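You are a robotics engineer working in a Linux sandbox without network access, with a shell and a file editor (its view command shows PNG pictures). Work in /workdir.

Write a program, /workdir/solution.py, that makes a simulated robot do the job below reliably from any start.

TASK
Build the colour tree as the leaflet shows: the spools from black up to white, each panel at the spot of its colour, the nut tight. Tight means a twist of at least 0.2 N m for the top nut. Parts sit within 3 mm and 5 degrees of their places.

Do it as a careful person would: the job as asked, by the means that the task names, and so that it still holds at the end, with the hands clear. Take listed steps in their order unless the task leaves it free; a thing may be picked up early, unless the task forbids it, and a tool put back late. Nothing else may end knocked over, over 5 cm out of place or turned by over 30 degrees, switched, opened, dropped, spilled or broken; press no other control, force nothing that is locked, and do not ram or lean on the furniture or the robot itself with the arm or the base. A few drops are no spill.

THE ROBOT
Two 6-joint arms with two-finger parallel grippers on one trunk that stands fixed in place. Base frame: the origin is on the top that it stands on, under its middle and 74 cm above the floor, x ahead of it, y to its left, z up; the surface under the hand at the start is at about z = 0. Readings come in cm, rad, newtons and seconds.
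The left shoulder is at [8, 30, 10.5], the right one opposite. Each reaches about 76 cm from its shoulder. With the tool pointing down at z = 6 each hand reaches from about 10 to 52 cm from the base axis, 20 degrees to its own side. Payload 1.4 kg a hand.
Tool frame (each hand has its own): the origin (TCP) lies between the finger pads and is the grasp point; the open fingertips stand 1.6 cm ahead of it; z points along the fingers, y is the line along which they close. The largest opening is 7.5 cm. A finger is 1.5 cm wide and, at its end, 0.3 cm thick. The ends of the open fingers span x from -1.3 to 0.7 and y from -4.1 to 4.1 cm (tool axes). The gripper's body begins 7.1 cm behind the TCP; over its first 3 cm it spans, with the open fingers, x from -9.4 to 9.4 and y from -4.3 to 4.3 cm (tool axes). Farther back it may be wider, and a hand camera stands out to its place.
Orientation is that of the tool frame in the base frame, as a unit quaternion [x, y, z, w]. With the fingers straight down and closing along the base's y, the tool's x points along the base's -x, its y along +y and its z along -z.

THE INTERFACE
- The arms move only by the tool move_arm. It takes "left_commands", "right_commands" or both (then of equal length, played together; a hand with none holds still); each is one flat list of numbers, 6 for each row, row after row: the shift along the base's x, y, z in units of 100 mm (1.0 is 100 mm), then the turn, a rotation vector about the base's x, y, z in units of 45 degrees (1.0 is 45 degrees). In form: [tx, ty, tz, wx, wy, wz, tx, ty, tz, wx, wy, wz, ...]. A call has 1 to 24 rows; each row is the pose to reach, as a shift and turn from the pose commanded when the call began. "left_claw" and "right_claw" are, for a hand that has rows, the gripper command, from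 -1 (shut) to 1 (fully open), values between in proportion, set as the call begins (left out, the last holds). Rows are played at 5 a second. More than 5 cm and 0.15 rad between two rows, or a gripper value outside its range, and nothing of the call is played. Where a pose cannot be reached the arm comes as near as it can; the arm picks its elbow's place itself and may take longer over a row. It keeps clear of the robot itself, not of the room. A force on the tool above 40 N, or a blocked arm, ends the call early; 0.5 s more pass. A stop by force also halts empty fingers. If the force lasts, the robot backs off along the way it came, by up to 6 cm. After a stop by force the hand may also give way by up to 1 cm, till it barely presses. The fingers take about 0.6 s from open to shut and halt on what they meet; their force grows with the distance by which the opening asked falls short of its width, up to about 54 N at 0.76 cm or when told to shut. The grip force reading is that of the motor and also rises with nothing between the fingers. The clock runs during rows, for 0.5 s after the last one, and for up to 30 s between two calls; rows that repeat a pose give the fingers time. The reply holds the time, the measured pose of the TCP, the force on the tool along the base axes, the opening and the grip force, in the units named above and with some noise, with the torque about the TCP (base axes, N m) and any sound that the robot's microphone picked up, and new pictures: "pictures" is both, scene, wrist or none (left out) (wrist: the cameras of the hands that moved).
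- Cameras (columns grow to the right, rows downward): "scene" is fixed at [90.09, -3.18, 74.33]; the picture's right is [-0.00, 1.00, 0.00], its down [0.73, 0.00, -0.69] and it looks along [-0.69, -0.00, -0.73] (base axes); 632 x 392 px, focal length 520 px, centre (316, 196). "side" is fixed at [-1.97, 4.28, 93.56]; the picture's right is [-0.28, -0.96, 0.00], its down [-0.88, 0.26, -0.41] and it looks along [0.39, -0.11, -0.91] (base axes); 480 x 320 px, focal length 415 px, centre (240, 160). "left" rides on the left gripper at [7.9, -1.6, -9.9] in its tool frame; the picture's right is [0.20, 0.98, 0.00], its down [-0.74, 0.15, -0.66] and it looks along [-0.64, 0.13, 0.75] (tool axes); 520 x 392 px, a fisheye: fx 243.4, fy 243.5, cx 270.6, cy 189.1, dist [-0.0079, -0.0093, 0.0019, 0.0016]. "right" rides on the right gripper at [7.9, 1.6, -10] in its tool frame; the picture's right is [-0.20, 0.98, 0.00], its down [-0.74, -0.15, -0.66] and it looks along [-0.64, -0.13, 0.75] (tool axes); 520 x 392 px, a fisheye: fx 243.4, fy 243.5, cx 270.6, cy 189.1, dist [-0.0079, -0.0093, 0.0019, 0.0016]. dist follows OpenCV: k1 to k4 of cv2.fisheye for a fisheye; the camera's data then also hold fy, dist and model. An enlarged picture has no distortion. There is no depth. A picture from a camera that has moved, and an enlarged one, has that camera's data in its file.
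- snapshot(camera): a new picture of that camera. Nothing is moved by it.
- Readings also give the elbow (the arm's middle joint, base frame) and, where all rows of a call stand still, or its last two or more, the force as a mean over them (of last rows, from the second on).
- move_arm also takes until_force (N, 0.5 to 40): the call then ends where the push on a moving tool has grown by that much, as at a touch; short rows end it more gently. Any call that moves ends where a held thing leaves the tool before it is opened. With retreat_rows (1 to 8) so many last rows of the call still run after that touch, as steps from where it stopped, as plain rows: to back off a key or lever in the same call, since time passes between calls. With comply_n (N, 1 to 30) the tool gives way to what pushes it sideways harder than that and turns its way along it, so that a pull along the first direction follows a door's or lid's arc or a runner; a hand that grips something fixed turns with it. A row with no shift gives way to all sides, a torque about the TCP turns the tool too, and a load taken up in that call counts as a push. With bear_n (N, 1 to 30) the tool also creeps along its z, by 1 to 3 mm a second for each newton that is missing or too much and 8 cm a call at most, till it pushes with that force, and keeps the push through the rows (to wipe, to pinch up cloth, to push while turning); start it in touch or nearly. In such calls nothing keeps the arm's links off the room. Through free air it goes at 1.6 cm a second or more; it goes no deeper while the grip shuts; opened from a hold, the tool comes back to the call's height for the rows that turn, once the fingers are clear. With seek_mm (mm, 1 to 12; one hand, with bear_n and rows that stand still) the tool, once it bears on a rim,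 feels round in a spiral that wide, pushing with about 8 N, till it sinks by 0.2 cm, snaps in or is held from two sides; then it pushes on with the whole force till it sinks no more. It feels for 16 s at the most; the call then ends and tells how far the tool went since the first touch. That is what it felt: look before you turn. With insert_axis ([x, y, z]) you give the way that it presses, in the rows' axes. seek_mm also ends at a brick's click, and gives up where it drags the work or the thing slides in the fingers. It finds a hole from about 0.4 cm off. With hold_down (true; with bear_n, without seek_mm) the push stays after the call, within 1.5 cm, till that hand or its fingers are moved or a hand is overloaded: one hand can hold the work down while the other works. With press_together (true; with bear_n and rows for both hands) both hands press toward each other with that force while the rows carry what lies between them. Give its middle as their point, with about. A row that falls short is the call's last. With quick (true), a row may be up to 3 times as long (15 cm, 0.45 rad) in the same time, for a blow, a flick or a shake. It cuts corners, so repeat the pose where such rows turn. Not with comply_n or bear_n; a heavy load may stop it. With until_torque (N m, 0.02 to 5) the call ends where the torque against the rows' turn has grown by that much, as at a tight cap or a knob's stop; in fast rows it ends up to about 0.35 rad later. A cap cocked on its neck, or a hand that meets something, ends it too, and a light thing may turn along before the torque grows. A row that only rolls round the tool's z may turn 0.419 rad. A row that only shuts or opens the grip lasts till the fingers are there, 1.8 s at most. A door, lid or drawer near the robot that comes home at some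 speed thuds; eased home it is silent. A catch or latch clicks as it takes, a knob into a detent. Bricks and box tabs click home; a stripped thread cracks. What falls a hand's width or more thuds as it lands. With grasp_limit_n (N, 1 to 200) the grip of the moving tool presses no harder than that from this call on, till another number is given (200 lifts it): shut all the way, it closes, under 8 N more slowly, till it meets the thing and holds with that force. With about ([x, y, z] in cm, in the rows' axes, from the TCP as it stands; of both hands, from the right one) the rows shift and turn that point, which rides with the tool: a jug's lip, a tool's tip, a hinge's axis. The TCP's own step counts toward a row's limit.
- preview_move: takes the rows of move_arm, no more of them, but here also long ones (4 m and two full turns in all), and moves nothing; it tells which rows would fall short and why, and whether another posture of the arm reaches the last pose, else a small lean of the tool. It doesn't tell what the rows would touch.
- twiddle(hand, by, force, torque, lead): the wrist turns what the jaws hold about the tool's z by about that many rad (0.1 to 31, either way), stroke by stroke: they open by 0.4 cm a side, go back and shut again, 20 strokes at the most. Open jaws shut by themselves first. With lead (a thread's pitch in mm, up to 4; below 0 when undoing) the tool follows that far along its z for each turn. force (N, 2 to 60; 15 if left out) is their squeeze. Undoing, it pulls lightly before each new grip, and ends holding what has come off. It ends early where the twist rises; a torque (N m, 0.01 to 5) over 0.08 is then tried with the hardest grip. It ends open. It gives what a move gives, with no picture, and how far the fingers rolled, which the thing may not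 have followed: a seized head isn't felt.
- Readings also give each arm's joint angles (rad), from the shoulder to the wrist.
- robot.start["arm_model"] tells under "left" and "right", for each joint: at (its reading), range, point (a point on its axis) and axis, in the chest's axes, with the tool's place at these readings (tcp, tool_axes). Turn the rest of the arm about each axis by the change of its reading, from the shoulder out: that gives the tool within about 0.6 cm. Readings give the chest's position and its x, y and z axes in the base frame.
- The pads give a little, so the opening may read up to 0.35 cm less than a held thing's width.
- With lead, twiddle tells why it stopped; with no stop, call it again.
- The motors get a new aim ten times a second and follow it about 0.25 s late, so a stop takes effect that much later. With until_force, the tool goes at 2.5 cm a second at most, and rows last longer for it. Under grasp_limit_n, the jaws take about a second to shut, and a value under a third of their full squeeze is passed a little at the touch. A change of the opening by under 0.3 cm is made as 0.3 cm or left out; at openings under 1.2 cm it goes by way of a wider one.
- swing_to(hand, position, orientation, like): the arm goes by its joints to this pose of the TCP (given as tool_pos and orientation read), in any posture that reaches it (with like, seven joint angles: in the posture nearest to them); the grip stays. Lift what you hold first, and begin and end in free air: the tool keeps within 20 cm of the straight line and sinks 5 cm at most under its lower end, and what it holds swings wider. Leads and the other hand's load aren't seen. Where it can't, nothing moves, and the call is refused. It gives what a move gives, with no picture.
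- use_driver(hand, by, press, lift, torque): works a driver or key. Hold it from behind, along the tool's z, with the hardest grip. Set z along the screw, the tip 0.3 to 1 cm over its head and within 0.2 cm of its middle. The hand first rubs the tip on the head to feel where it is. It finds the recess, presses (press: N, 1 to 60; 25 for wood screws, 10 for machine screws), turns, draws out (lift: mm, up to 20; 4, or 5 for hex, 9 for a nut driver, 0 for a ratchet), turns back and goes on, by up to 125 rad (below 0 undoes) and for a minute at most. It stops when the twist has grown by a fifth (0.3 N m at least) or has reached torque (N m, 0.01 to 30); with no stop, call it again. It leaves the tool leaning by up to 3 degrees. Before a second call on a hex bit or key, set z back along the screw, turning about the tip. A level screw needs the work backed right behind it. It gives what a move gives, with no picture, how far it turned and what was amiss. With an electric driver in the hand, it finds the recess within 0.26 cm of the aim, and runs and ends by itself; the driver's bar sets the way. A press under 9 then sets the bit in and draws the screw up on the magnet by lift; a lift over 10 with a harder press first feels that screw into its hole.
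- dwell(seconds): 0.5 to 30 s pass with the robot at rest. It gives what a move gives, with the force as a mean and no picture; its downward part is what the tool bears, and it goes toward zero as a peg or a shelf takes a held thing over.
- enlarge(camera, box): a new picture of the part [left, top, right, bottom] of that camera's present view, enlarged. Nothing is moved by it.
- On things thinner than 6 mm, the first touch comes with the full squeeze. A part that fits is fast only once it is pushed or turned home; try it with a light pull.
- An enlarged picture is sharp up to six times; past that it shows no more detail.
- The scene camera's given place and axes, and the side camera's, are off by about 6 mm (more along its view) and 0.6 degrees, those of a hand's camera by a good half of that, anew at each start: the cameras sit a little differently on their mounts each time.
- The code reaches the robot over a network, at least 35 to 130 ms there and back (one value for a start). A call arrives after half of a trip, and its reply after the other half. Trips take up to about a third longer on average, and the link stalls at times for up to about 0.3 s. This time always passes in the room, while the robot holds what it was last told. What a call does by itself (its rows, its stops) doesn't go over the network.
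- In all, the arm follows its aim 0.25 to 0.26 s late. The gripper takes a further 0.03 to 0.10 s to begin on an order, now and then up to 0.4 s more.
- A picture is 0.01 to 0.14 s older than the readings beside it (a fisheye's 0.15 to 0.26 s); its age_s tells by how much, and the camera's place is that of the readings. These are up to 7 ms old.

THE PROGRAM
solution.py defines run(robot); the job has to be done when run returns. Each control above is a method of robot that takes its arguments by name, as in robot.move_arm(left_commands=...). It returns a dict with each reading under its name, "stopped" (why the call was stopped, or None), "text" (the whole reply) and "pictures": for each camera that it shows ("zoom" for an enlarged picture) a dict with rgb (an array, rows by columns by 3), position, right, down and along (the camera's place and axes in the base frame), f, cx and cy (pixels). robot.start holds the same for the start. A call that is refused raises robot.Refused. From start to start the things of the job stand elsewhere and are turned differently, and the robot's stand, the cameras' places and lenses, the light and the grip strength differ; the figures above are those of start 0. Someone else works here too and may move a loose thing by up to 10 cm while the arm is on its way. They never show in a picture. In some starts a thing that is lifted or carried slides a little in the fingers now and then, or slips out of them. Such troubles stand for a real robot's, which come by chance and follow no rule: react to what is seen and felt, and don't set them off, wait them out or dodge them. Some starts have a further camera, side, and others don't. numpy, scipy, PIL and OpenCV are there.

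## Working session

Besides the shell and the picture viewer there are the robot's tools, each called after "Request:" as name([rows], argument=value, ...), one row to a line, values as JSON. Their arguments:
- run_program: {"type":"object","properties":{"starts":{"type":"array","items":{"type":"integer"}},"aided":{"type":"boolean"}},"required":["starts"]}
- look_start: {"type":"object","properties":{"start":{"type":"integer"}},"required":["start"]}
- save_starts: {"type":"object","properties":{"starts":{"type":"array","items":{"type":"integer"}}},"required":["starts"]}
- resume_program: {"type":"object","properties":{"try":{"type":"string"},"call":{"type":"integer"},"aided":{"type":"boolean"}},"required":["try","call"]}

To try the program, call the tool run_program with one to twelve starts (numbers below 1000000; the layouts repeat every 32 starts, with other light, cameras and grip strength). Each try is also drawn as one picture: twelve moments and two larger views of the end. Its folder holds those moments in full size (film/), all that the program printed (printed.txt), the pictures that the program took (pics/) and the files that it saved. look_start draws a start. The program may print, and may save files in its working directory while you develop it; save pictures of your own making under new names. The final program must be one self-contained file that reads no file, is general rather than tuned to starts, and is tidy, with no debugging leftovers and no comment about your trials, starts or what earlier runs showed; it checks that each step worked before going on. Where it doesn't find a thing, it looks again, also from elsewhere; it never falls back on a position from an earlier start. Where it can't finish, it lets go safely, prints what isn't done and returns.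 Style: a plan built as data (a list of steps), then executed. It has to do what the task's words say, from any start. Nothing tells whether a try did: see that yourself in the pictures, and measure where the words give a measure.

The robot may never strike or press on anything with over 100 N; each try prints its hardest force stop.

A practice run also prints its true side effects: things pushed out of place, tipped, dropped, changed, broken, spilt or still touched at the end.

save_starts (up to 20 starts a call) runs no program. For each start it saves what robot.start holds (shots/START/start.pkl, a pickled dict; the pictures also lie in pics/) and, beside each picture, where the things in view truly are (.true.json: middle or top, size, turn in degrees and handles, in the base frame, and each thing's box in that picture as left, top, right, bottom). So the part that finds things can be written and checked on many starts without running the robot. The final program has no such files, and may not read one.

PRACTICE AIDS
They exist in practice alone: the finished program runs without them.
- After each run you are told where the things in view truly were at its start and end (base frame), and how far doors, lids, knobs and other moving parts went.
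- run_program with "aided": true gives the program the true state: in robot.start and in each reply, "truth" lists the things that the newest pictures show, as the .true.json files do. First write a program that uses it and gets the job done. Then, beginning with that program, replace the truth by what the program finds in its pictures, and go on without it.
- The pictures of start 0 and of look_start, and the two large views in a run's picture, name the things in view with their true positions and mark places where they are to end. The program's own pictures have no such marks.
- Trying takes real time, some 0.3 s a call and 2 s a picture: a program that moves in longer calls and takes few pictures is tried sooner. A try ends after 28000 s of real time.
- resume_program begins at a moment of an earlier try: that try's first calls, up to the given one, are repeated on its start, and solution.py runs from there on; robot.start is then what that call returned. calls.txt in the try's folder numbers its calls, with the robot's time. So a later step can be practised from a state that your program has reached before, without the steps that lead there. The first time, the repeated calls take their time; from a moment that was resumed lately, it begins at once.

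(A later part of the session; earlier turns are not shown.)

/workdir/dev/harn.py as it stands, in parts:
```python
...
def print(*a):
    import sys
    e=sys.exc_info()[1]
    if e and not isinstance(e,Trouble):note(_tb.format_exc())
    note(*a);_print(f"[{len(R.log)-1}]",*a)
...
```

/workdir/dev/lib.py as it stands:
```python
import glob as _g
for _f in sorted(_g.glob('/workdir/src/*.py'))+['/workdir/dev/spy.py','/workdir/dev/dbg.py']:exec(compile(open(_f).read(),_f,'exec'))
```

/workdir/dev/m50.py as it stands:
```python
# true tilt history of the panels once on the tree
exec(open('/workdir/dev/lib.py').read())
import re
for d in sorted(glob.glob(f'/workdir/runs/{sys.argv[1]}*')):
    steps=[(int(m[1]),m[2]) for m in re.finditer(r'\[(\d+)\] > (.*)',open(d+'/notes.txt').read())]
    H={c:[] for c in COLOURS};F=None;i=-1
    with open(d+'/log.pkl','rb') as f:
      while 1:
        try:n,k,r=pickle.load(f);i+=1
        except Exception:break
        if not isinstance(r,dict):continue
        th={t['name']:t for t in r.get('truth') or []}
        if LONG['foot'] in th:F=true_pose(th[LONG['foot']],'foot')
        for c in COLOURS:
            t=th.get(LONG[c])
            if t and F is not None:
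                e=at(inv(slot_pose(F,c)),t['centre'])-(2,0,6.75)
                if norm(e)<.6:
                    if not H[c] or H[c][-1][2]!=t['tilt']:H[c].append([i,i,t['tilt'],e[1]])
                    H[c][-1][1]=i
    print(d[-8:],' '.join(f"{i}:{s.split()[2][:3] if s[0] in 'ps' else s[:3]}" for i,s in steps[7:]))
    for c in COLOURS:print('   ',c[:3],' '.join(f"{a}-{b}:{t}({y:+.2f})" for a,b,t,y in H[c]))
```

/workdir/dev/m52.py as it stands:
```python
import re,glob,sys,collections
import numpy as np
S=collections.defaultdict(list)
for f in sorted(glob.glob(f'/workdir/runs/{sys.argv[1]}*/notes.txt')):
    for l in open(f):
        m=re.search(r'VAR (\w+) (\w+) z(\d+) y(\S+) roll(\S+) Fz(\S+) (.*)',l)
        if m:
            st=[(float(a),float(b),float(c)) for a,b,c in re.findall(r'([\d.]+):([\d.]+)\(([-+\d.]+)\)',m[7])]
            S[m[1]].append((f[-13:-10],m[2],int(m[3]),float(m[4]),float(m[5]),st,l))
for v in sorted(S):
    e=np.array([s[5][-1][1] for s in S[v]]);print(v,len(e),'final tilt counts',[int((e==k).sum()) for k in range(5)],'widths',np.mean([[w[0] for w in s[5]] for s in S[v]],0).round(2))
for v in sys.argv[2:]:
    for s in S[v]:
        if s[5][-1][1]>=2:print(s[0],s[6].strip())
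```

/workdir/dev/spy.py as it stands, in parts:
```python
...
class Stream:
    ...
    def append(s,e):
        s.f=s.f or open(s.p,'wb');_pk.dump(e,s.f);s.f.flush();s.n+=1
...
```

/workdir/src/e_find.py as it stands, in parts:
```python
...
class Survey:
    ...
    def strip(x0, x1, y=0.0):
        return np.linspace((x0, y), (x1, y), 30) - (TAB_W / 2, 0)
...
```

```bash
cd /workdir; export OMP_NUM_THREADS=1 OPENBLAS_NUM_THREADS=1
cat >> dev/m52.py <<'E'
if len(sys.argv)==2:
    print('first opening',np.bincount([int(s[5][1][1]) for v in 'ADG' for s in S[v]]))
    for k in range(4):print('A given',k,np.bincount([int(s[5][-1][1]) for s in S['A'] if s[5][1][1]==k],minlength=4))
    for s in S['A']:
        if s[5][1][1]>=2:print(s[0],s[6].strip())
    by=collections.defaultdict(list)
    for v in S:
        for s in S[v]:by[s[0],s[1],s[2]//20].append((s[5][-1][1],s[5][-1][2],s[3],s[2]))
    for k,e in by.items():e=np.array(e);print(k[:2],'z',e[:,3].mean().round(),'y',e[:,2].mean().round(2),'bad+',((e[:,0]>2)&(e[:,1]>0)).sum(),'bad-',((e[:,0]>2)&(e[:,1]<0)).sum(),'two',(e[:,0]==2).sum())
E
python dev/m52.py 038; python dev/m50.py 037_start10 | cut -c1-230
```

```text
A 72 final tilt counts [38, 10, 10, 14, 0] widths [0.42 1.82 1.02 1.82]
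B 72 final tilt counts [32, 14, 9, 17, 0] widths [0.42 0.76 1.8 ]
C 72 final tilt counts [29, 12, 15, 16, 0] widths [0.42 0.49 0.77 1.77]
D 72 final tilt counts [20, 15, 13, 24, 0] widths [0.42 1.82 0.64 1.8 ]
E 72 final tilt counts [34, 12, 14, 12, 0] widths [0.42 0.42 0.75 1.79]
F 72 final tilt counts [28, 12, 15, 17, 0] widths [0.42 0.76 1.1  1.8 ]
G 72 final tilt counts [23, 20, 12, 17, 0] widths [0.42 1.82 0.49 0.78 1.78]
first opening [110  30  21  55]
A given 0 [35  1  0  1]
A given 1 [1 6 0 0]
A given 2 [0 0 6 1]
A given 3 [ 2  3  4 12]
128 [224] VAR A yel z10 y+0.17 roll+0.1 Fz1 0.42:1(+0.17) 1.82:3(-0.22) 1.02:3(+0.38) 1.82:3(+0.38)
128 [274] VAR A yel z10 y-0.02 roll+0.3 Fz3 0.42:0(+0.07) 1.82:3(+0.38) 1.02:2(-0.14) 1.82:2(-0.14)
128 [929] VAR A pur z8 y-0.04 roll+0.5 Fz1 0.42:1(-0.05) 1.82:3(-0.34) 1.02:3(-0.24) 1.82:3(-0.34)
130 [194] VAR A yel z11 y+0.00 roll+0.0 Fz0 0.43:0(-0.05) 1.83:3(-0.37) 1.04:1(+0.08) 1.83:3(+0.27)
130 [218] VAR A yel z11 y-0.13 roll+0.1 Fz3 0.43:0(-0.11) 1.83:3(-0.43) 1.04:0(-0.02) 1.83:3(+0.20)
130 [378] VAR A ora z11 y-0.27 roll+0.0 Fz7 0.43:2(-0.23) 1.83:2(+0.03) 1.04:0(-0.10) 1.83:2(+0.19)
130 [454] VAR A ora z11 y+0.02 roll-0.7 Fz2 0.43:1(-0.03) 1.83:3(-0.38) 1.04:0(-0.10) 1.83:0(-0.10)
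130 [618] VAR A red z9 y+0.01 roll+0.1 Fz1 0.43:0(-0.07) 1.83:3(-0.38) 1.04:1(+0.13) 1.83:2(+0.13)
130 [640] VAR A red z9 y+0.02 roll+0.1 Fz1 0.43:0(-0.07) 1.83:3(+0.25) 1.04:2(-0.26) 1.83:3(-0.36)
130 [694] VAR A red z9 y-0.11 roll+0.3 Fz1 0.43:1(-0.18) 1.83:3(-0.38) 1.04:3(-0.38) 1.83:3(-0.38)
135 [209] VAR A yel z12 y-0.02 roll+0.2 Fz13 0.42:1(-0.06) 1.82:3(-0.34) 1.02:0(+0.02) 1.82:3(+0.25)
135 [556] VAR A ora z9 y+0.04 roll-0.0 Fz0 0.42:0(+0.10) 1.82:3(-0.30) 1.02:3(+0.30) 1.82:3(+0.30)
135 [816] VAR A red z11 y-0.21 roll+0.1 Fz1 0.40:1(-0.06) 1.80:3(-0.28) 1.00:0(+0.08) 1.80:3(+0.39)
135 [941] VAR A pur z11 y-0.09 roll+0.2 Fz3 0.40:0(+0.02) 1.80:2(+0.30) 1.00:2(-0.06) 1.80:2(-0.06)
135 [1006] VAR A pur z11 y-0.03 roll+0.0 Fz1 0.40:0(+0.07) 1.80:2(+0.30) 1.00:2(-0.06) 1.80:2(-0.06)
136 [284] VAR A ora z10 y-0.03 roll+0.2 Fz1 0.42:0(-0.11) 1.82:3(+0.31) 1.03:2(-0.25) 1.82:2(-0.25)
136 [537] VAR A red z10 y-0.06 roll-0.1 Fz1 0.42:0(-0.06) 1.82:3(-0.38) 1.03:1(+0.13) 1.82:1(+0.13)
136 [703] VAR A pur z10 y+0.00 roll+0.3 Fz2 0.42:1(+0.08) 1.82:2(+0.17) 1.03:2(+0.17) 1.82:2(+0.17)
136 [869] VAR A blu z7 y-0.10 roll-0.4 Fz4 0.44:1(+0.10) 1.82:3(+0.31) 1.03:3(+0.31) 1.82:3(+0.31)
141 [205] VAR A yel z12 y+0.29 roll-0.2 Fz1 0.43:1(+0.12) 1.84:3(+0.30) 1.03:3(+0.30) 1.84:3(+0.30)
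141 [229] VAR A yel z12 y+0.06 roll+0.1 Fz2 0.43:1(+0.08) 1.84:2(-0.28) 1.03:3(+0.21) 1.84:3(+0.30)
141 [459] VAR A ora z11 y-0.29 roll+0.0 Fz9 0.43:1(-0.20) 1.84:2(-0.25) 1.04:2(-0.25) 1.84:2(-0.25)
141 [480] VAR A ora z11 y-0.04 roll-0.1 Fz1 0.43:1(-0.06) 1.84:3(+0.30) 1.03:1(-0.20) 1.84:1(-0.20)
141 [632] VAR A red z9 y+0.02 roll+0.1 Fz6 0.43:0(-0.10) 1.84:3(-0.40) 1.03:2(+0.11) 1.84:2(+0.21)
143 [185] VAR A yel z11 y+0.14 roll-0.2 Fz6 0.42:0(-0.00) 1.82:3(+0.35) 1.02:1(-0.10) 1.82:1(-0.10)
143 [550] VAR A red z10 y+0.02 roll+0.1 Fz1 0.42:1(+0.01) 1.81:3(-0.29) 1.01:2(-0.19) 1.81:3(-0.29)
143 [626] VAR A red z10 y-0.05 roll+0.1 Fz0 0.42:1(-0.09) 1.81:2(-0.19) 1.01:2(-0.19) 1.81:2(-0.19)
143 [797] VAR A pur z13 y-0.05 roll+0.1 Fz1 0.42:1(-0.05) 1.81:3(-0.41) 1.01:0(-0.05) 1.81:0(+0.04)
('128', 'yel') z 10.0 y 0.05 bad+ 5 bad- 1 two 4
('128', 'ora') z 9.0 y 0.08 bad+ 3 bad- 6 two 1
('128', 'red') z 7.0 y 0.05 bad+ 2 bad- 1 two 3
('128', 'pur') z 8.0 y -0.12 bad+ 1 bad- 8 two 2
('130', 'yel') z 11.0 y -0.15 bad+ 2 bad- 1 two 7
('130', 'ora') z 11.0 y -0.16 bad+ 0 bad- 3 two 4
('130', 'red') z 9.0 y -0.0 bad+ 1 bad- 6 two 4
('130', 'pur') z 10.0 y 0.06 bad+ 0 bad- 2 two 4
('135', 'yel') z 11.0 y -0.07 bad+ 1 bad- 2 two 2
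('135', 'ora') z 9.0 y -0.04 bad+ 4 bad- 2 two 2
('135', 'red') z 11.0 y -0.05 bad+ 2 bad- 2 two 2
('135', 'pur') z 11.0 y -0.04 bad+ 2 bad- 0 two 6
('136', 'ora') z 10.0 y 0.04 bad+ 5 bad- 1 two 2
('136', 'red') z 10.0 y -0.24 bad+ 2 bad- 2 two 4
('136', 'pur') z 10.0 y -0.05 bad+ 4 bad- 0 two 6
('136', 'blu') z 7.0 y -0.13 bad+ 2 bad- 2 two 2
('141', 'yel') z 12.0 y 0.08 bad+ 7 bad- 0 two 3
('141', 'ora') z 11.0 y -0.21 bad+ 0 bad- 7 two 6
('141', 'red') z 9.0 y -0.01 bad+ 1 bad- 6 two 6
('141', 'pur') z 14.0 y 0.1 bad+ 0 bad- 0 two 4
('143', 'yel') z 11.0 y -0.04 bad+ 2 bad- 2 two 3
('143', 'ora') z 10.0 y -0.18 bad+ 0 bad- 6 two 5
('143', 'red') z 10.0 y -0.02 bad+ 2 bad- 4 two 3
('143', 'pur') z 13.0 y -0.05 bad+ 1 bad- 4 two 3
start100 305:yel 430:ora 528:red 619:pur 731:blu 853:gre 919:dis 962:nut 1157:the 1165:the 1170:the 1175:the 1183:the 1188:the 1195:cle
    red 607-607:0(-0.01) 608-608:3(+0.39) 609-1196:2(-0.11)
    ora 513-513:1(+0.06) 514-514:2(+0.11) 515-1196:0(+0.10)
    yel 417-418:1(+0.15) 419-419:3(+0.34) 420-1196:0(-0.02)
    gre 907-907:1(-0.11) 908-1196:0(-0.00)
    blu 846-846:1(-0.03) 847-847:3(-0.25) 848-849:1(+0.10) 850-1196:0(+0.06)
    pur 719-1196:0(+0.03)
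start102 318:yel 441:ora 526:red 641:pur 748:blu 862:gre 927:dis 1168:nut 1351:the 1357:the 1366:the 1373:the 1381:the 1390:the 1395:cle
    red 583-610:2(+0.11) 611-612:0(+0.01) 613-613:3(-0.39) 614-632:2(+0.11) 633-634:1(+0.01) 635-1396:0(+0.01)
    ora 490-490:2(-0.17) 491-515:3(-0.39) 516-1396:0(-0.03)
    yel 427-1191:0(-0.02) 1192-1192:1(-0.11) 1193-1396:0(-0.11)
    gre 915-915:1(-0.08) 916-1190:0(-0.08) 1191-1191:1(-0.07) 1192-1396:0(-0.08)
    blu 849-849:1(-0.06) 850-1191:0(-0.11) 1192-1227:1(-0.06) 1228-1396:0(+0.03)
    pur 735-735:1(-0.06) 736-1396:0(-0.11)
start103 289:yel 375:ora 596:red 746:pur 820:blu 950:gre 1043:dis 1082:nut 1279:the 1286:the 1291:the 1298:the 1305:the 1399:the 1406:cle
    red 735-736:1(-0.06) 737-1408:0(+0.08)
    ora 583-583:1(-0.00) 584-1408:0(+0.10)
    yel 361-361:1(-0.02) 362-1408:0(-0.02)
    gre 1029-1030:1(+0.05) 1031-1408:0(-0.00)
    blu 875-876:1(+0.10) 877-877:3(+0.40) 878-878:0(-0.00) 879-905:3(+0.40) 906-907:1(+0.10) 908-908:3(+0.40) 909-909:2(+0.30) 910-936:3(+0.40) 937-938:0(+0.10) 939-939:3(+0.40) 940-940:0(-0.00) 941-941:1(-0.10) 942-1328:2(+0.30) 
    pur 811-811:1(+0.12) 812-1408:0(+0.07)
start104 342:ora 475:red 577:pur
    red 563-563:1(-0.16) 564-1089:0(-0.06)
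    ora 464-464:1(-0.18) 465-1089:0(-0.11)
    yel 
    gre 
    blu 
    pur 715-715:1(+0.08) 716-717:2(+0.27) 718-1089:3(+0.27)
start105 396:yel 484:ora 587:red 656:pur 717:blu 774:gre 896:dis 934:nut 1095:the 1101:the 1108:the 1118:the 1123:the 1129:the 1134:cle
    red 648-649:1(+0.00) 650-1135:0(+0.11)
    ora 576-576:2(+0.01) 577-1135:0(+0.04)
    yel 470-1135:0(+0.04)
    gre 884-885:1(+0.10) 886-887:0(+0.00) 888-1040:1(+0.10) 1041-1135:0(+0.01)
    blu 766-766:1(+0.12) 767-1135:0(+0.07)
    pur 706-964:1(+0.27) 965-1135:0(+0.04)
start108 333:yel 576:ora 829:red 917:pur 1027:blu 1117:gre 1470:dis 1517:nut 1725:the 1734:the 1742:the 1751:the 1759:the 1767:the 1774:cle
    red 904-904:1(+0.01) 905-1775:0(+0.02)
    ora 815-815:1(+0.09) 816-1775:0(+0.03)
    yel 540-540:2(+0.14) 541-561:3(+0.32) 562-563:1(+0.10) 564-564:3(+0.32) 565-1775:0(+0.01)
    gre 1399-1399:2(+0.21) 1400-1424:3(+0.31) 1425-1426:1(-0.09) 1427-1453:2(+0.21) 1454-1775:0(+0.01)
    blu 1075-1075:1(+0.03) 1076-1078:0(+0.11) 1079-1104:3(-0.25) 1105-1775:0(-0.03)
    pur 1014-1014:1(-0.03) 1015-1017:0(+0.10) 1018-1544:1(-0.12) 1545-1637:2(-0.12) 1638-1692:1(-0.12) 1693-1775:2(-0.12)
start109 301:yel 387:ora 493:red 622:pur 677:blu 740:gre 855:dis 897:nut 1071:the 1077:the 1084:the 1094:the 1101:the 1106:the 1114:cle
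    red 584-584:1(-0.10) 585-585:3(-0.40) 586-587:1(+0.11) 588-610:3(-0.40) 611-612:0(+0.01) 613-615:2(+0.11) 616-1045:1(-0.20) 1046-1116:0(-0.09)
    ora 481-482:1(-0.03) 483-1116:0(+0.02)
    yel 375-378:0(+0.08) 379-1012:1(+0.17) 1013-1116:0(+0.03)
    gre 841-841:1(+0.01) 842-1116:0(+0.01)
    blu 733-733:1(-0.01) 734-1116:0(+0.02)
    pur 667-668:1(-0.10) 669-670:0(+0.03) 671-671:2(+0.17) 672-1116:0(-0.06)
```

```bash
cd /workdir; export OMP_NUM_THREADS=1 OPENBLAS_NUM_THREADS=1
cat dev/calls.py; grep -n "Trouble" -B6 -A6 runs/038_start135/notes.txt | cut -c1-200; sed -n '928,940p;1017,1030p' runs/037_start102/calls.txt | cut -c1-250; cat src/c_kin.py | sed -n 60,144p
```

```text
# calls.py RUN a b [thing]
exec(open('/workdir/dev/lib.py').read())
a,b=int(sys.argv[2]),int(sys.argv[3]);th=LONG.get(sys.argv[4]) if len(sys.argv)>4 else None
with open(f'/workdir/runs/{sys.argv[1]}/log.pkl','rb') as f:
  for i in range(b+1):
    n,k,r=pickle.load(f)
    if i<a or not isinstance(r,dict):continue
    t=[t for t in r.get('truth') or [] if t['name']==th];t=f"{t[0]['centre']} {t[0]['yaw']:.0f}/{t[0]['tilt']}" if t else ''
    if n=='move_arm':
        s='left' if 'left_commands' in k else 'right';c=k[s+'_commands']
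        print(i,s[0],len(c)//6,np.round(np.array(c[-6:])*[10,10,10,45,45,45],1).tolist(),k.get(s+'_claw',''),'|',r[s+'_tool_pos'],np.round(r[s+'_contact_force']).astype(int).tolist(),r[s+'_gripper_width'],r[s+'_gripper_force'],t,(r['stopped'] or '')[:70])
    elif n=='snapshot':print(i,n,k.get('camera'),t)
51-[310]  look ss 0.71/150 0.66/147 [-0.1  0.  -0.1] err[0.09 0.34 0.04] tilt 77.0/77 yaw -0.2
52-[312]  loc r 0.52/194 [0.  0.  0.1] err[0.17 0.33 0.13] tilt 77.2/77 yaw -0.2
53-[315]  look ss 0.55/153 0.65/150 [-0.  -0.  -0.1] err[0.09 0.35 0.02] tilt 87.9/88 yaw -0.9
54-[317]  loc r 0.66/196 [-0.  0. -0.] err[0.04 0.39 0.11] tilt 87.6/88 yaw -0.9
55-[322]  look ss 0.55/153 0.66/151 [ 0.1 -0.  -0.1] err[ 0.01  0.37 -0.07] tilt 87.9/88 yaw -0.8
56-[324] locate failed orange 0.40/182
57:[324] Trouble with "put the orange panel in its slot": it is not where it was
58-[324] regain
59-[413] survey foot [0.2 0.3] -0.0 red 0.1/-0 gre 0.1/-0 blu 0.3/0 pur 0.4/-0 bla 0.1 dar 0.1 mid 0.2 lig 0.2 whi 0.1 dis 0.1 nut 0.2 base [[0.1, 0.0], [-0.3, 0.2]] t 641
60-[418]  look lss 0.83/306 0.74/111 [-0.1  0.2  0.2] err[-0.15  0.37 -0.09] tilt 166.2/166 yaw -1.2
61-[421]  look ss 0.77/111 [-0.  -0.1 -0. ] err[-0.16  0.34 -0.1 ] tilt 166.2/166 yaw -1.0
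62-[423]  loc r 0.69/186 [ 0.1 -0.3 -0.3] err[-0.02  0.17 -0.37] tilt 166.2/166 yaw -0.3
63-[426]  look ss 0.50/154 0.68/153 [0.2 0.  0. ] err[ 0.04  0.33 -0.09] tilt 88.9/89 yaw -0.2
928 1120.6 s move_arm
929 1120.7 s preview_move
930 1122.0 s move_arm
931 1127.5 s move_arm
932 1129.8 s move_arm
933 1129.9 s snapshot
934 1130.0 s enlarge
935 1131.2 s move_arm
936 1132.2 s move_arm
937 1133.2 s move_arm
938 1134.5 s move_arm
939 1140.0 s move_arm
940 1141.7 s move_arm
1017 1233.0 s preview_move
1018 1233.1 s preview_move
1019 1233.2 s preview_move
1020 1234.4 s move_arm
1021 1239.8 s move_arm
1022 1242.6 s move_arm
1023 1242.7 s snapshot
1024 1242.8 s enlarge
1025 1244.5 s move_arm
1026 1245.8 s move_arm
1027 1246.8 s move_arm
1028 1247.8 s move_arm
1029 1248.8 s move_arm
1030 1250.3 s move_arm
    balls += [beads((x, -4.2, -7.3), (x, 4.2, -7.3), 1.7) for x in (-8.2, -5.6, -3, -0.6)]
    for z in (1.3, 0.7, 0, -0.8, -1.6, -2.5, -3.6, -5.1):
        x0, x1, thick = (np.interp(z, FINGER[:, 0], FINGER[:, k]) for k in (1, 2, 3))
        r = max(0.3, thick / 2)
        for y in np.array([-0.5, 0.5]) * (opening + thick):
            balls.append(beads((x0 + r, y, z), (x1 - r, y, z), r))
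    return np.concatenate(balls)


@functools.lru_cache
def hand_solids(opening, camera_y):
    solids = [Solid([(x, side * (opening / 2 + y), z) for z, x0, x1, thick in cuts
                     for x in (x0, x1) for y in (0, thick)])
              for side in (-1, 1) for cuts in (FINGER[:3], FINGER[2:])]
    return solids + [box((-9.5, -5.5, -8.6), (0.8, 5.5, -6)), drum(3, -20, -8.6, x=-4.4),
                     box((-1.5, -1.6, -13.2), (6, 1.6, -10.8))]


@functools.lru_cache
def load_balls(name):
    if name in COLOURS:
        r = THICK / 2
        return np.concatenate([beads((x, 0, low[2] + r), (x, 0, high[2] - r), 0.6) * [1, 1, 1, r / 0.6]
                               for low, high in panel_boxes(name) for x in np.linspace(low[0] + r, high[0] - r, 7)])
    rim = [(RADIUS[name] - 0.5) * rz(a) @ X for a in np.arange(12) * np.pi / 6] + [0 * X]
    return np.concatenate([beads(p + 0.4 * Z, p + (HEIGHT[name] - 0.4) * Z, 0.55) for p in rim])


CAMERA_BOX = box((-1.7, -1.7, -3), (1.7, 1.7, -0.2))
# The links as rods: frame, one end, other end, radius.
RODS = ((1, (0, 0, 13), (0, 0, UPPER_ARM), 4.5), (2, (-4, 0, 3), LINKS[3], 4.2), (3, (0, 0, 0), (-4, 0, 2), 3.8),
        (3, (-7.3, 0, WRIST_LINK), (0, 0, WRIST_LINK), 3.6))
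LINK_BALLS = [(frame, beads(a, b, r)) for frame, a, b, r in RODS]
LINK_SOLIDS = [(frame, Solid([np.add(end, r * d) for end in (a, b) for d in BEVELS])) for frame, a, b, r in RODS]
TABLE = box((-60, -120, -10), (120, 120, 0))
# The space that the arms stay out of while they do not know what stands on the table: all but that at their feet.
UNKNOWN = [box((24, -90, 0), (70, 90, 16)), *(box((0, y, 0), (24, y1, 16)) for y, y1 in ((-90, -48), (-12, 12), (48, 90))),
           box((0, -90, 0), (24, 90, 5))]
# The mast and the arms' feet.
FIXTURES = [drum(4.8, 0, 7), drum(2.6, 7, 90), *(drum(5, 0, z + 3, x, y) for x, y, z in BASES.values())]
# About where the robot's controller, going by its readings, does not let an arm go.
KEEP_OUT = [drum(9, 0, 14, -3), *(drum(8.5, 0, 14, 3.6, y) for _, y, _ in BASES.values())]


def leaflet_zone(left, right):
    """The space beyond the work in which the leaflet leans back."""
    return Solid([(x, y, z) for x, z in ((50, 0), (57, 28), (90, 28), (90, 0)) for y in (left, right)])


def plan_path(start, goal, free, low, high, rounds=400):
    """Postures from start to goal whose straight links are all free, or None."""
    rng = np.random.default_rng(1)

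    def link(a, b):
        n = int(np.abs((b - a) * LEVERS).sum() / 1.5) + 2
        return all(free(np.linspace(a, b, k)[1:]).all() for k in (min(n, 6), n))

    def branch(tree, index):
        return [] if index is None else branch(tree, tree[index][1]) + [tree[index][0]]

    def nearest(tree, q):
        return int(np.argmin([norm((node - q) * LEVERS) for node, _ in tree]))

    if link(start, goal):
        return [start, goal]
    trees = [(start, None)], [(goal, None)]
    for round_ in range(rounds):
        own, other = trees if round_ % 2 else trees[::-1]
        raised = own[0][0] - np.array([0, 1, rng.uniform(-1, 1), 0, 0, 0]) * rng.uniform(0.1, 0.7)
        wish = np.clip(raised if round_ < 30 else rng.uniform(low, high), low, high)
        i = 0 if round_ < 30 else nearest(own, wish)
        way = wish - own[i][0]
        new = own[i][0] + way * min(1, rng.uniform(5, 40) / norm(way * LEVERS + 1e-9))
        if link(own[i][0], new):
            own.append((new, i))
            j = nearest(other, new)
            if link(new, other[j][0]):
                path = branch(own, len(own) - 1) + branch(other, j)[::-1]
                path = path if own is trees[0] else path[::-1]
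                short = [0]
                while short[-1] < len(path) - 1:
                    i = short[-1]
                    short.append(next((k for k in range(len(path) - 1, i + 1, -1) if link(path[i], path[k])), i + 1))
                return [path[k] for k in short]
    return None
```

```bash
cd /workdir; export OMP_NUM_THREADS=1 OPENBLAS_NUM_THREADS=1
python dev/calls.py 037_start102 930 938 disc; python dev/calls.py 037_start102 1020 1029 disc; python dev/calls.py 037_start102 1125 1136 disc;  cat src/d_vision.py
```

```text
930 l 2 [0.0, 0.0, 0.0, 0.0, 0.0, 0.0] 1.0 | [34.1, 0.05, 12.61] [-2, 0, 1] 7.48 0.0 [5.5, 12.8, 0.4] 105/0 
931 l 24 [-19.7, 8.2, -1.1, -28.4, -86.4, -81.6]  | [14.45, 7.99, 11.88] [1, 0, 1] 7.48 0.1 [5.5, 12.8, 0.4] 105/0 
932 l 9 [-6.1, 6.4, -4.5, -8.1, -12.5, -45.1]  | [8.64, 14.52, 7.25] [2, 0, 1] 7.48 0.0 [5.5, 12.8, 0.4] 105/0 
933 snapshot left [5.5, 12.8, 0.4] 105/0
935 l 5 [-0.5, 0.3, -3.0, 0.6, -0.6, -0.7]  | [8.32, 14.84, 6.71] [1, 0, 0] 7.48 0.0 [5.5, 12.8, 0.4] 105/0 
936 l 2 [0.2, -0.1, 0.5, -0.0, -0.8, -0.4]  | [8.7, 14.61, 7.08] [-1, -2, 0] 7.48 0.0 [5.5, 12.8, 0.4] 105/0 
937 l 2 [0.0, 0.0, 0.0, 0.0, 0.0, 0.0] 1.0 | [8.71, 14.61, 7.08] [0, 0, 0] 7.48 0.2 [5.5, 12.8, 0.4] 105/0 
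938 r 2 [0.0, 0.0, 0.0, 0.0, 0.0, 0.0] -0.11466666666666658 | [25.02, -40.07, 37.92] [0, 0, 1] 3.34 0.0 [5.5, 12.8, 0.4] 105/0 
1020 r 2 [0.0, 0.0, 0.0, 0.0, 0.0, 0.0] 1.0 | [25.14, -40.34, 37.86] [0, 0, -1] 7.5 0.0 [5.5, 12.8, 0.4] 105/0 
1021 r 24 [-3.8, 47.3, -16.0, -39.2, 1.4, 154.9]  | [21.66, 6.9, 22.11] [-2, -1, -1] 7.5 0.0 [5.5, 12.8, 0.4] 105/0 
1022 r 11 [-14.6, 6.5, -13.8, -8.8, 8.1, 33.4]  | [6.69, 13.58, 8.39] [-1, -1, 1] 7.5 0.1 [5.5, 12.8, 0.4] 105/0 
1023 snapshot right [5.5, 12.8, 0.4] 105/0
1025 r 5 [-0.1, -0.0, -3.2, -0.1, 0.0, -0.0]  | [6.71, 13.42, 5.03] [-1, 0, 2] 7.5 0.1 [5.5, 12.8, 0.4] 105/0 
1026 r 5 [-2.2, 0.7, -2.0, -0.0, 0.3, 0.1]  | [4.92, 14.07, 3.37] [0, -1, 1] 7.5 0.0 [5.5, 12.8, 0.4] 105/0 
1027 r 2 [1.8, -0.5, 1.6, -0.2, 0.1, -0.3]  | [6.61, 13.73, 4.65] [-1, -2, 0] 7.5 0.1 [5.5, 12.8, 0.4] 105/0 
1028 l 2 [0.0, 0.0, 0.0, 0.0, 0.0, 0.0] 1.0 | [23.19, 39.47, 35.17] [1, 0, 0] 7.48 0.0 [5.5, 12.8, 0.4] 105/0 
1029 r 2 [0.0, 0.0, 0.0, 0.0, 0.0, 0.0] 1.0 | [6.62, 13.65, 4.66] [-1, -2, -1] 7.5 0.1 [5.5, 12.8, 0.4] 105/0 
1125 l 2 [0.0, 0.0, 0.0, 0.0, 0.0, 0.0] 1.0 | [23.5, 39.18, 35.14] [0, 0, 0] 7.48 0.1 [5.5, 12.8, 0.4] 105/0 
1126 l 20 [-17.4, -24.3, -28.4, 7.9, 36.9, -74.0]  | [6.17, 15.33, 7.01] [1, 0, 2] 7.48 0.0 [5.5, 12.8, 0.4] 105/0 
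1127 snapshot left [5.5, 12.8, 0.4] 105/0
1129 l 4 [-0.1, -0.3, -2.7, -1.4, -0.7, 1.2]  | [5.99, 14.97, 4.36] [2, 0, 0] 7.48 0.2 [5.5, 12.8, 0.4] 105/0 
1130 l 5 [0.8, -0.9, -2.8, 0.0, 0.1, 0.0]  | [6.95, 14.2, 1.61] [-1, 2, 5] 7.46 0.1 [5.5, 12.8, 0.4] 105/0 
1131 l 2 [-0.2, -0.1, -0.0, -0.0, -0.0, 0.0]  | [6.82, 14.19, 1.53] [2, 5, 11] 7.44 0.1 [5.5, 12.8, 0.4] 105/0 
1132 l 2 [0.1, 0.2, -0.0, 1.1, 0.0, -0.4]  | [6.95, 14.23, 1.53] [-1, 4, 11] 7.45 0.1 [5.5, 12.8, 0.4] 105/0 
1133 l 2 [0.0, 0.0, 0.0, 0.0, 0.0, 0.0] -1.0 | [6.83, 13.86, 1.56] [-2, 0, 11] 5.42 30.1 [5.3, 12.7, 0.4] 107/0 
1134 l 7 [0.1, 0.0, 3.5, -0.0, 0.0, 0.0]  | [6.95, 13.78, 4.81] [-1, 1, -2] 5.42 30.1 [5.4, 12.6, 3.6] 108/0 
1135 snapshot left [5.4, 12.6, 3.6] 108/0

# ---------------------------------------------------------------- pictures

class View:
    """A picture with its camera. `fix` takes the camera's given pose to the believed one."""

    def __init__(self, picture, fix=np.eye(4)):
        self.rgb = np.array(picture['rgb'], np.uint8)
        u, _, v = np.linalg.svd(np.c_[picture['right'], picture['down'], picture['along']])
        self.given = pose(picture['position'], u @ v)
        self.T = fix @ self.given
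        self.f = np.array([picture['f'], picture.get('fy', picture['f'])], float)
        self.c = np.array([picture['cx'], picture['cy']]) - 0.5
        self.bend = np.r_[picture['dist'][::-1], 1] if picture.get('model') == 'fisheye' else None
        self.size = np.array(self.rgb.shape[1::-1])

    @property
    def eye(self):
        return self.T[:3, 3]

    def pixel(self, points):
        P = (np.asarray(points, float) - self.eye) @ self.T[:3, :3]
        if self.bend is None:
            return P[..., :2] / np.maximum(P[..., 2:], 1e-3) * self.f + self.c
        r = norm(P[..., :2], axis=-1, keepdims=True) + 1e-9
        a = np.arctan2(r, P[..., 2:])
        return P[..., :2] / r * a * np.polyval(self.bend, a * a) * self.f + self.c

    def ray(self, pixels):
        m = (np.asarray(pixels, float) - self.c) / self.f
        if self.bend is None:
            return unit(np.concatenate([m, np.ones_like(m[..., :1])], -1)) @ self.T[:3, :3].T
        a = d = norm(m, axis=-1, keepdims=True) + 1e-9
        for _ in range(4):
            a = d / np.polyval(self.bend, a * a)
        return np.concatenate([m / d * np.sin(a), np.cos(a)], -1) @ self.T[:3, :3].T

    def on_level(self, pixels, z):
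        d = self.ray(pixels)
        return self.eye + d * (z - self.eye[2]) / np.minimum(d[..., 2:], -1e-3)

    def holds(self, pixels, margin=2):
        inside = ((pixels > margin) & (pixels < self.size - 1 - margin)).all(-1)
        if self.bend is not None:
            inside &= norm(pixels - self.size / 2, axis=-1) < 0.485 * self.size[0]
        return inside

    def colour(self, pixels, blur=0.7):
        return sample(blurred(self, blur), pixels)


@functools.lru_cache(8)
def blurred(view, blur):
    return cv2.GaussianBlur(np.float32(view.rgb), (0, 0), blur)


def sample(image, pixels):
    uv = np.asarray(pixels, np.float32)
    got = cv2.remap(image, uv.reshape(-1, uv.shape[-2], 2), None, cv2.INTER_LINEAR, borderMode=cv2.BORDER_REPLICATE)
    return got.reshape(uv.shape[:-1] + got.shape[2:])


def brightness(rgb):
    return np.log(rgb.mean(-1) + 10)


def likeness(rgb, colour):
    """How much of the colour there is in each pixel, from 0 to 1."""
    hsv = cv2.cvtColor(np.float32(rgb).reshape(-1, 1, 3), cv2.COLOR_RGB2HSV).reshape(rgb.shape)
    hue, width, _ = TINT[colour]
    off = np.square(((hsv[..., 0] - hue + 180) % 360 - 180) / width)
    return hsv[..., 1] * hsv[..., 2] / (hsv[..., 2] + 12) * np.exp(-0.5 * np.square(off.clip(0, 9)))


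def contrast(kind, inner, outer):
    """How well two colours suit the two sides of an edge of this kind; about 1 is good."""
    if kind in COLOURS:
        tint = likeness(inner, kind) / min(0.2, 0.6 * TINT[kind][2])
        gain = tint - likeness(outer, kind) / min(0.2, 0.6 * TINT[kind][2])
        return np.maximum(gain, contrast('any', inner, outer).clip(0, 1) * tint.clip(0, 1) * (0.7 + gain).clip(0, 0.7))
    if kind == 'any':
        step = np.log(inner + 10) - np.log(outer + 10)
        return np.hypot(step.mean(-1), 2 * (step[..., 0] - step[..., 2])) / 0.2
    step = brightness(inner) - brightness(outer)
    return dict(spot=step / 0.4, light=step / 0.12, dark=-step / 0.2)[kind]


# ---------------------------------------------------------------- edge models
# An edge is (kind, points, tangents, outward directions), in the frame of its thing.

def line_edge(kind, a, b, outward, step=0.4):
    a, b = np.array(a, float), np.array(b, float)
    n = max(2, int(round(norm(b - a) / step)))
    P = a + (b - a) * ((np.arange(n) + 0.75) / (n + 0.5))[:, None]
    return kind, P, np.tile(unit(b - a), (n, 1)), np.tile(np.array(outward, float), (n, 1))


def ring_edge(kind, centre, radius, n, keep=None):
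    a = (np.arange(n) + 0.5) * 2 * np.pi / n
    out = np.c_[np.cos(a), np.sin(a), np.zeros(n)]
    P = np.array(centre, float) + radius * out
    use = np.ones(n, bool) if keep is None else keep(P, out)
    return kind, P[use], np.cross(Z, out)[use], out[use]


def flank_edges(eye, radius, z0, z1, step=0.3):
    """The two outlines of an upright cylinder round the z axis."""
    half = np.arccos(min(1, radius / norm(eye[:2])))
    outs = [rz(heading(eye) + side * half) @ X for side in (-1, 1)]
    return [line_edge('any', o * radius + z0 * Z, o * radius + z1 * Z, o, step) for o in outs]


def slot_edges(middle, R, width):
    u, v = R[:, :2].T
    along, across = u * SLOT_L / 2, v * width / 2
    return [edge for s in (-1, 1) for edge in (
        line_edge('dark', middle - along + s * across, middle + along + s * across, s * v),
        line_edge('dark', middle + s * along - across / 2, middle + s * along + across / 2, s * u))]


def foot_edges(eye, filled):
    """The foot with its spots, its open slots and its rod."""
    edges = [ring_edge('any', FOOT_H * Z, FOOT_R - 0.08, 60, lambda P, o: ((eye - P) * o).sum(1) < -4),
             ring_edge('dark', 0.1 * Z, FOOT_R, 40, lambda P, o: ((eye - P) * o).sum(1) > 2),
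             ring_edge('any', ROD_TOP * Z, 0.3, 12),
             *flank_edges(eye, ROD_R, FOOT_H + 0.3, ROD_TOP - 1.4, 0.4),
             *flank_edges(eye, ROD_R - 0.03, ROD_TOP - 1.3, ROD_TOP - 0.3, 0.2)]
    for k, colour in enumerate(COLOURS):
        R = rz(k * np.pi / 3)
        edges.append(ring_edge('spot', R @ (SPOT_AT, 0, FOOT_H + 0.02), SPOT_R, 16))
        edges += [] if colour in filled else slot_edges(R @ (SLOT_AT, 0, FOOT_H), R, SLOT_W)
    return edges


def panel_edges(colour, eye):
    """The outline of a panel as seen from eye, and the pale lines between its cells."""
    near = np.sign(eye[1]) * THICK / 2 * Y
    face_seen = abs(eye[1]) > THICK / 2
    corners = np.insert(panel_outline(colour), 1, 0, axis=1)
    sides = list(zip(corners, np.roll(corners, -1, 0)))
    normals = [np.cross(Y, unit(b - a)) for a, b in sides]
    seen = [(eye - a) @ n > 0 for (a, _), n in zip(sides, normals)]
    edges = []
    for i, ((a, b), n) in enumerate(zip(sides, normals)):
        if seen[i]:
            edges.append(line_edge(colour, a - near, b - near, -unit(near) + n))
        if seen[i] != face_seen:
            inset = near - n * BORDER * (face_seen and min(a[2], b[2]) > 0)
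            edges.append(line_edge(colour, a + inset, b + inset, unit(near) + n))
        if seen[i] != seen[i - 1]:
            edges.append(line_edge(colour, a - 0.8 * near, a + 0.8 * near, n + normals[i - 1], 0.13))
    if face_seen:
        cells, x0 = CELLS[colour], -TAB_W / 2
        for row in range(1, 5):
            a = np.array([x0, 0, TAB_H + row * CELL_H]) + near
            edges.append(line_edge('line', a + 0.2 * X, a + (min(cells[row - 1:row + 1]) * CELL_W - 0.2) * X, Z, 0.6))
        if abs(unit(eye - 7 * Z)[1]) > 0.3:
            for row, col in itertools.product(range(5), range(1, 5)):
                if col < cells[row]:
                    a = np.array([x0 + col * CELL_W, 0, TAB_H + row * CELL_H]) + near
                    edges.append(line_edge('line', a + 0.3 * Z, a + (CELL_H - 0.3) * Z, X, 0.9))
    return edges


def round_edges(name, eye):
    """The rims of a turned part that face the eye, and its flanks."""
    profile = np.array(PROFILE[name])
    normals = np.diff(profile, axis=0)[:, ::-1] * [1, -1]
    edges = [edge for (r, z0), (r1, z1) in zip(profile, profile[1:]) if r == r1
             for edge in flank_edges(eye, r, z0, z1, min(0.3, (z1 - z0) / 4))]
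    for k, (r, z) in enumerate(profile):
        def seen(P, out):
            way = unit(eye - P)
            return (np.c_[(way * out).sum(1), way[:, 2]] @ unit(normals[max(k - 1, 0):k + 1]).T > 0.03).any(1)
        edges.append(ring_edge('any', z * Z, r, int(12 * r) + 10, seen))
    return edges


def model_of(name):
    """A thing's edges as seen from an eye in its frame, with the solids that hide its own far side."""
    if name == 'empty slot':
        return lambda eye: (slot_edges(1.6 * Z, np.eye(3), 0.62), [])
    if name in COLOURS:
        return lambda eye: (panel_edges(name, eye), SHAPE[name])
    return lambda eye: (round_edges(name, eye), SHAPE[name] if name == 'nut' else [])


def tree_model(parts):
    """The foot with the parts that are on it, given by their poses in the foot's frame."""
    solids = SHAPE['foot'] + [solid for name, T in parts.items() for solid in moved(SHAPE[name], T)]
    shown = [name for name in COLOURS if name in parts] + [name for name in RADIUS if name in parts][-1:]

    def model(eye):
        edges = foot_edges(eye, parts)
        for name in shown:
            T = parts[name]
            edges += [(kind, at(T, P), D @ T[:3, :3].T, O @ T[:3, :3].T)
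                      for kind, P, D, O in model_of(name)(at(inv(T), eye))[0]]
        return edges, solids
    return model


# ---------------------------------------------------------------- fitting models to pictures

class Samples:
    """The visible edge points of a model in one view, with how a nudge moves them."""

    def __init__(self, view, model, T, blockers):
        edges, own = model(at(inv(T), view.eye))
        kinds = np.concatenate([[e[0]] * len(e[1]) for e in edges])
        P, D, O = (np.concatenate([e[k] for e in edges]) for k in (1, 2, 3))
        P, D, O = at(T, P), D @ T[:3, :3].T, O @ T[:3, :3].T
        uv = view.pixel(P)
        use = view.holds(uv, 4) & ((P - view.eye) @ view.T[:3, 2] > 1)
        use &= np.arange(len(P)) % np.ceil(0.5 / (norm(np.cross(D, unit(P - view.eye)), axis=1) + 0.05)) == 0
        use &= ~hidden(P, view.eye, moved(own, T) + list(blockers))
        P, D, O, self.uv, self.kinds = P[use], D[use], O[use], uv[use], kinds[use]
        slope = np.stack([view.pixel(P + 0.01 * e) - self.uv for e in np.eye(3)], -1) / 0.01
        self.along = unit(np.einsum('nij,nj->ni', slope, D))
        across = self.along[:, ::-1] * [1, -1]
        scale = np.einsum('ni,nij,nj->n', across, slope, O)
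        self.out = across * np.where(scale < 0, -1, 1)[:, None]
        self.half_line = (across * (scale * BORDER * (self.kinds == 'line'))[:, None])[:, None]
        self.J2 = np.concatenate([np.cross((P - T[:3, 3])[:, None], slope), slope], -1)
        self.J = np.einsum('ni,nij->nj', self.out, self.J2)
        self.view = view

    def response(self, uv, width, blur=0.7):
        """How well the picture suits each edge if it lay at uv (points, trials, 2)."""
        step = self.out[:, None] * width + self.half_line
        inner, outer = self.view.colour(uv - step, blur), self.view.colour(uv + step, blur)
        got = np.zeros(uv.shape[:2], np.float32)
        for kind in set(self.kinds):
            k = self.kinds == kind
            if kind == 'line':
                middle = self.view.colour(uv[k], blur)
                got[k] = (np.log(middle.min(-1) + 10) - np.log(np.maximum(inner[k], outer[k]).min(-1) + 10)) / 0.15
            else:
                got[k] = contrast(kind, inner[k], outer[k])
        return got.clip(0, 1)

    def candidates(self, reach, count=3):
        """The best few edges along each point's normal: offsets in pixels, and weights."""
        s = np.arange(-reach - 1, reach + 1.1, 0.5)
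        uv = self.uv[:, None] + self.out[:, None] * s[:, None]
        rgb, across = (sum(self.view.colour(middle + self.along[:, None] * k) for k in (-1.2, 0, 1.2)) / 3
                       for middle in (uv + self.half_line, uv - self.half_line))
        slope = norm(np.roll(rgb, -1, 1) - np.roll(rgb, 1, 1), axis=-1)
        slope = np.where((self.kinds == 'line')[:, None], np.minimum(rgb, across).min(-1), slope)
        a, b, c = slope[:, 1:-3], slope[:, 2:-2], slope[:, 3:-1]
        near_best = cv2.dilate(slope, np.ones((1, 9), np.uint8))[:, 2:-2]
        uv = uv[:, 2:-2]
        weight = self.response(uv, 2.0) * ((b >= a) & (b > c)) * self.view.holds(uv) * (b / (near_best + 1e-6)) ** 2
        offset = s[2:-2] + 0.25 * (a - c) / np.minimum(a - 2 * b + c, -1e-6)
        best = np.argsort(-weight * (1 - 0.2 * np.abs(s[2:-2]) / reach), 1)[:, :count]
        return np.take_along_axis(offset, best, 1), np.take_along_axis(weight, best, 1)


class Fit:
    """A pose found in pictures: `support` is the share of its visible edges that were met."""

    def __init__(self, T, cov, met=0.0, count=0, score=-np.inf):
        self.T, self.cov, self.count, self.score = T, cov, count, score
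        self.support = met / max(count, 1)
        self.good = self.support > 0.4 and count > 25


def rough_poses(view, model, T, cov, blockers, count):
    """Slides the model over the picture and returns the poses at its best few places."""
    s = Samples(view, model, T, blockers)
    if len(s.uv) < 8:
        return []
    J = s.J2.mean(0)
    spread = J @ cov @ J.T
    reach = np.minimum(3 * np.sqrt(np.diag(spread)), 160)
    if reach.max() < 5:
        return []
    step = max(1.5, np.sqrt(reach.prod()) / 24)
    grid = np.stack(np.meshgrid(*[np.arange(-r, r + step, step) for r in reach]), -1)
    nudges = grid.reshape(-1, 2) @ (cov @ J.T @ np.linalg.inv(spread)).T
    uv = s.uv[:, None] + np.einsum('nij,kj->nki', s.J2, nudges)
    score = (s.response(uv, max(2.0, step), round(0.5 * step, 1)) * view.holds(uv)).sum(0).reshape(grid.shape[:2])
    peaks = np.flatnonzero(score >= cv2.dilate(score, np.ones((5, 5), np.uint8)))
    return [nudged(T, nudges[k]) for k in peaks[np.argsort(-score.ravel()[peaks])][:count]]


def polish(views, model, T, prior, cov, blockers, reaches):
    """Pulls the model onto the edges near it, from many slightly different beginnings."""
    info = np.linalg.inv(cov)
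    rng = np.random.default_rng(0)
    for reach in reaches:
        found = [s for s in (Samples(v, model, T, blockers) for v in views) if len(s.uv)]
        if sum(len(s.uv) for s in found) < 8:
            return Fit(prior, cov)
        J = np.concatenate([s.J for s in found])
        offset, weight = map(np.concatenate, zip(*[s.candidates(reach) for s in found]))
        home = gap(prior, T)
        wide = np.linalg.cholesky(np.linalg.inv(info + J.T @ J / len(J) * (5 / reach) ** 2))
        d = rng.standard_normal((24 if reach > 4 else 1, 6)) @ wide.T
        d[0] = 0
        for sigma in np.geomspace(max(1.0, reach / 3), 0.7, 8):
            miss = offset - (d @ J.T)[..., None]
            w = weight * np.exp(-0.5 * (miss / sigma) ** 2)
            w = w / (w.sum(-1, keepdims=True) + 0.3) * 0.3 / sigma ** 2
            H = (J.T * w.sum(-1)[:, None]) @ J + info
            d = np.linalg.solve(H, ((w * offset).sum(-1) @ J + info @ home)[..., None])[..., 0]
        met = (weight * np.exp(-0.5 * (offset - (d @ J.T)[..., None]) ** 2)).max(-1).sum(-1)
        score = met - np.einsum('ki,ij,kj->k', d - home, info, d - home)
        k = score.argmax()
        T = nudged(T, d[k])
    return Fit(T, np.linalg.inv(H[k]), met[k], len(J), score[k])


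def fit(views, model, prior, cov, blockers=(), tries=3):
    """The pose near `prior` at which a model suits the views best. The widest view comes first."""
    yaw = np.sqrt(cov[2, 2])
    guesses = [nudged(prior, k * cov[2] / yaw) for k in ((0, -1, 1, -2, 2) if yaw > 5 * DEG else (0,))]
    starts = [T for guess in guesses for T in [guess, *rough_poses(views[0], model, guess, cov, blockers, tries)]]
    best = max((polish(views[:1], model, T, prior, cov, blockers, (9, 4)) for T in starts), key=lambda f: f.score)
    return polish(views, model, best.T, prior, cov, blockers, (8, 4, 3) if len(views) > 1 else (3,))


def learned(cov, slopes, prior, found, nudge):
    """What a fit, begun with the doubt `prior`, tells of unknowns that nudge its thing by `slopes`."""
    gain = cov @ slopes.T @ np.linalg.inv(prior)
    return gain @ nudge, cov - gain @ (prior - found.cov) @ gain.T


def refine(views, model, T, cov, blur, blockers, tries=3):
    """Betters a pose T and its doubt by views whose own errors blur it. Also gives the fit."""
    found = fit(views, model, T, cov + blur, blockers, tries)
    if found.good:
        step, cov = learned(cov, np.eye(6), cov + blur, found, gap(found.T, T))
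        T = nudged(T, step)
    return T, cov, found


def agree(sightings, model, T, cov, blockers):
    """Betters a pose by several cameras' (views, blur), beginning with the one that sees most of it.
    If one of them then disagrees, the others get to begin. Gives a Fit with the support of them all."""
    sightings = sorted(sightings, key=lambda s: -sum(len(Samples(view, model, T, blockers).uv) for view in s[0]))
    results = [Fit(T, cov)]
    for first in range(len(sightings)):
        best, fits = (T, cov), []
        for views, blur in sightings[first:] + sightings[:first]:
            *best, found = refine(views, model, *best, blur, blockers)
            fits.append(found)
        results.append(Fit(*best, sum(f.support * f.count for f in fits), sum(f.count for f in fits)))
        if all(f.good or f.count < 80 for f in fits):
            break
    return max(results, key=lambda f: f.support * f.count)
```

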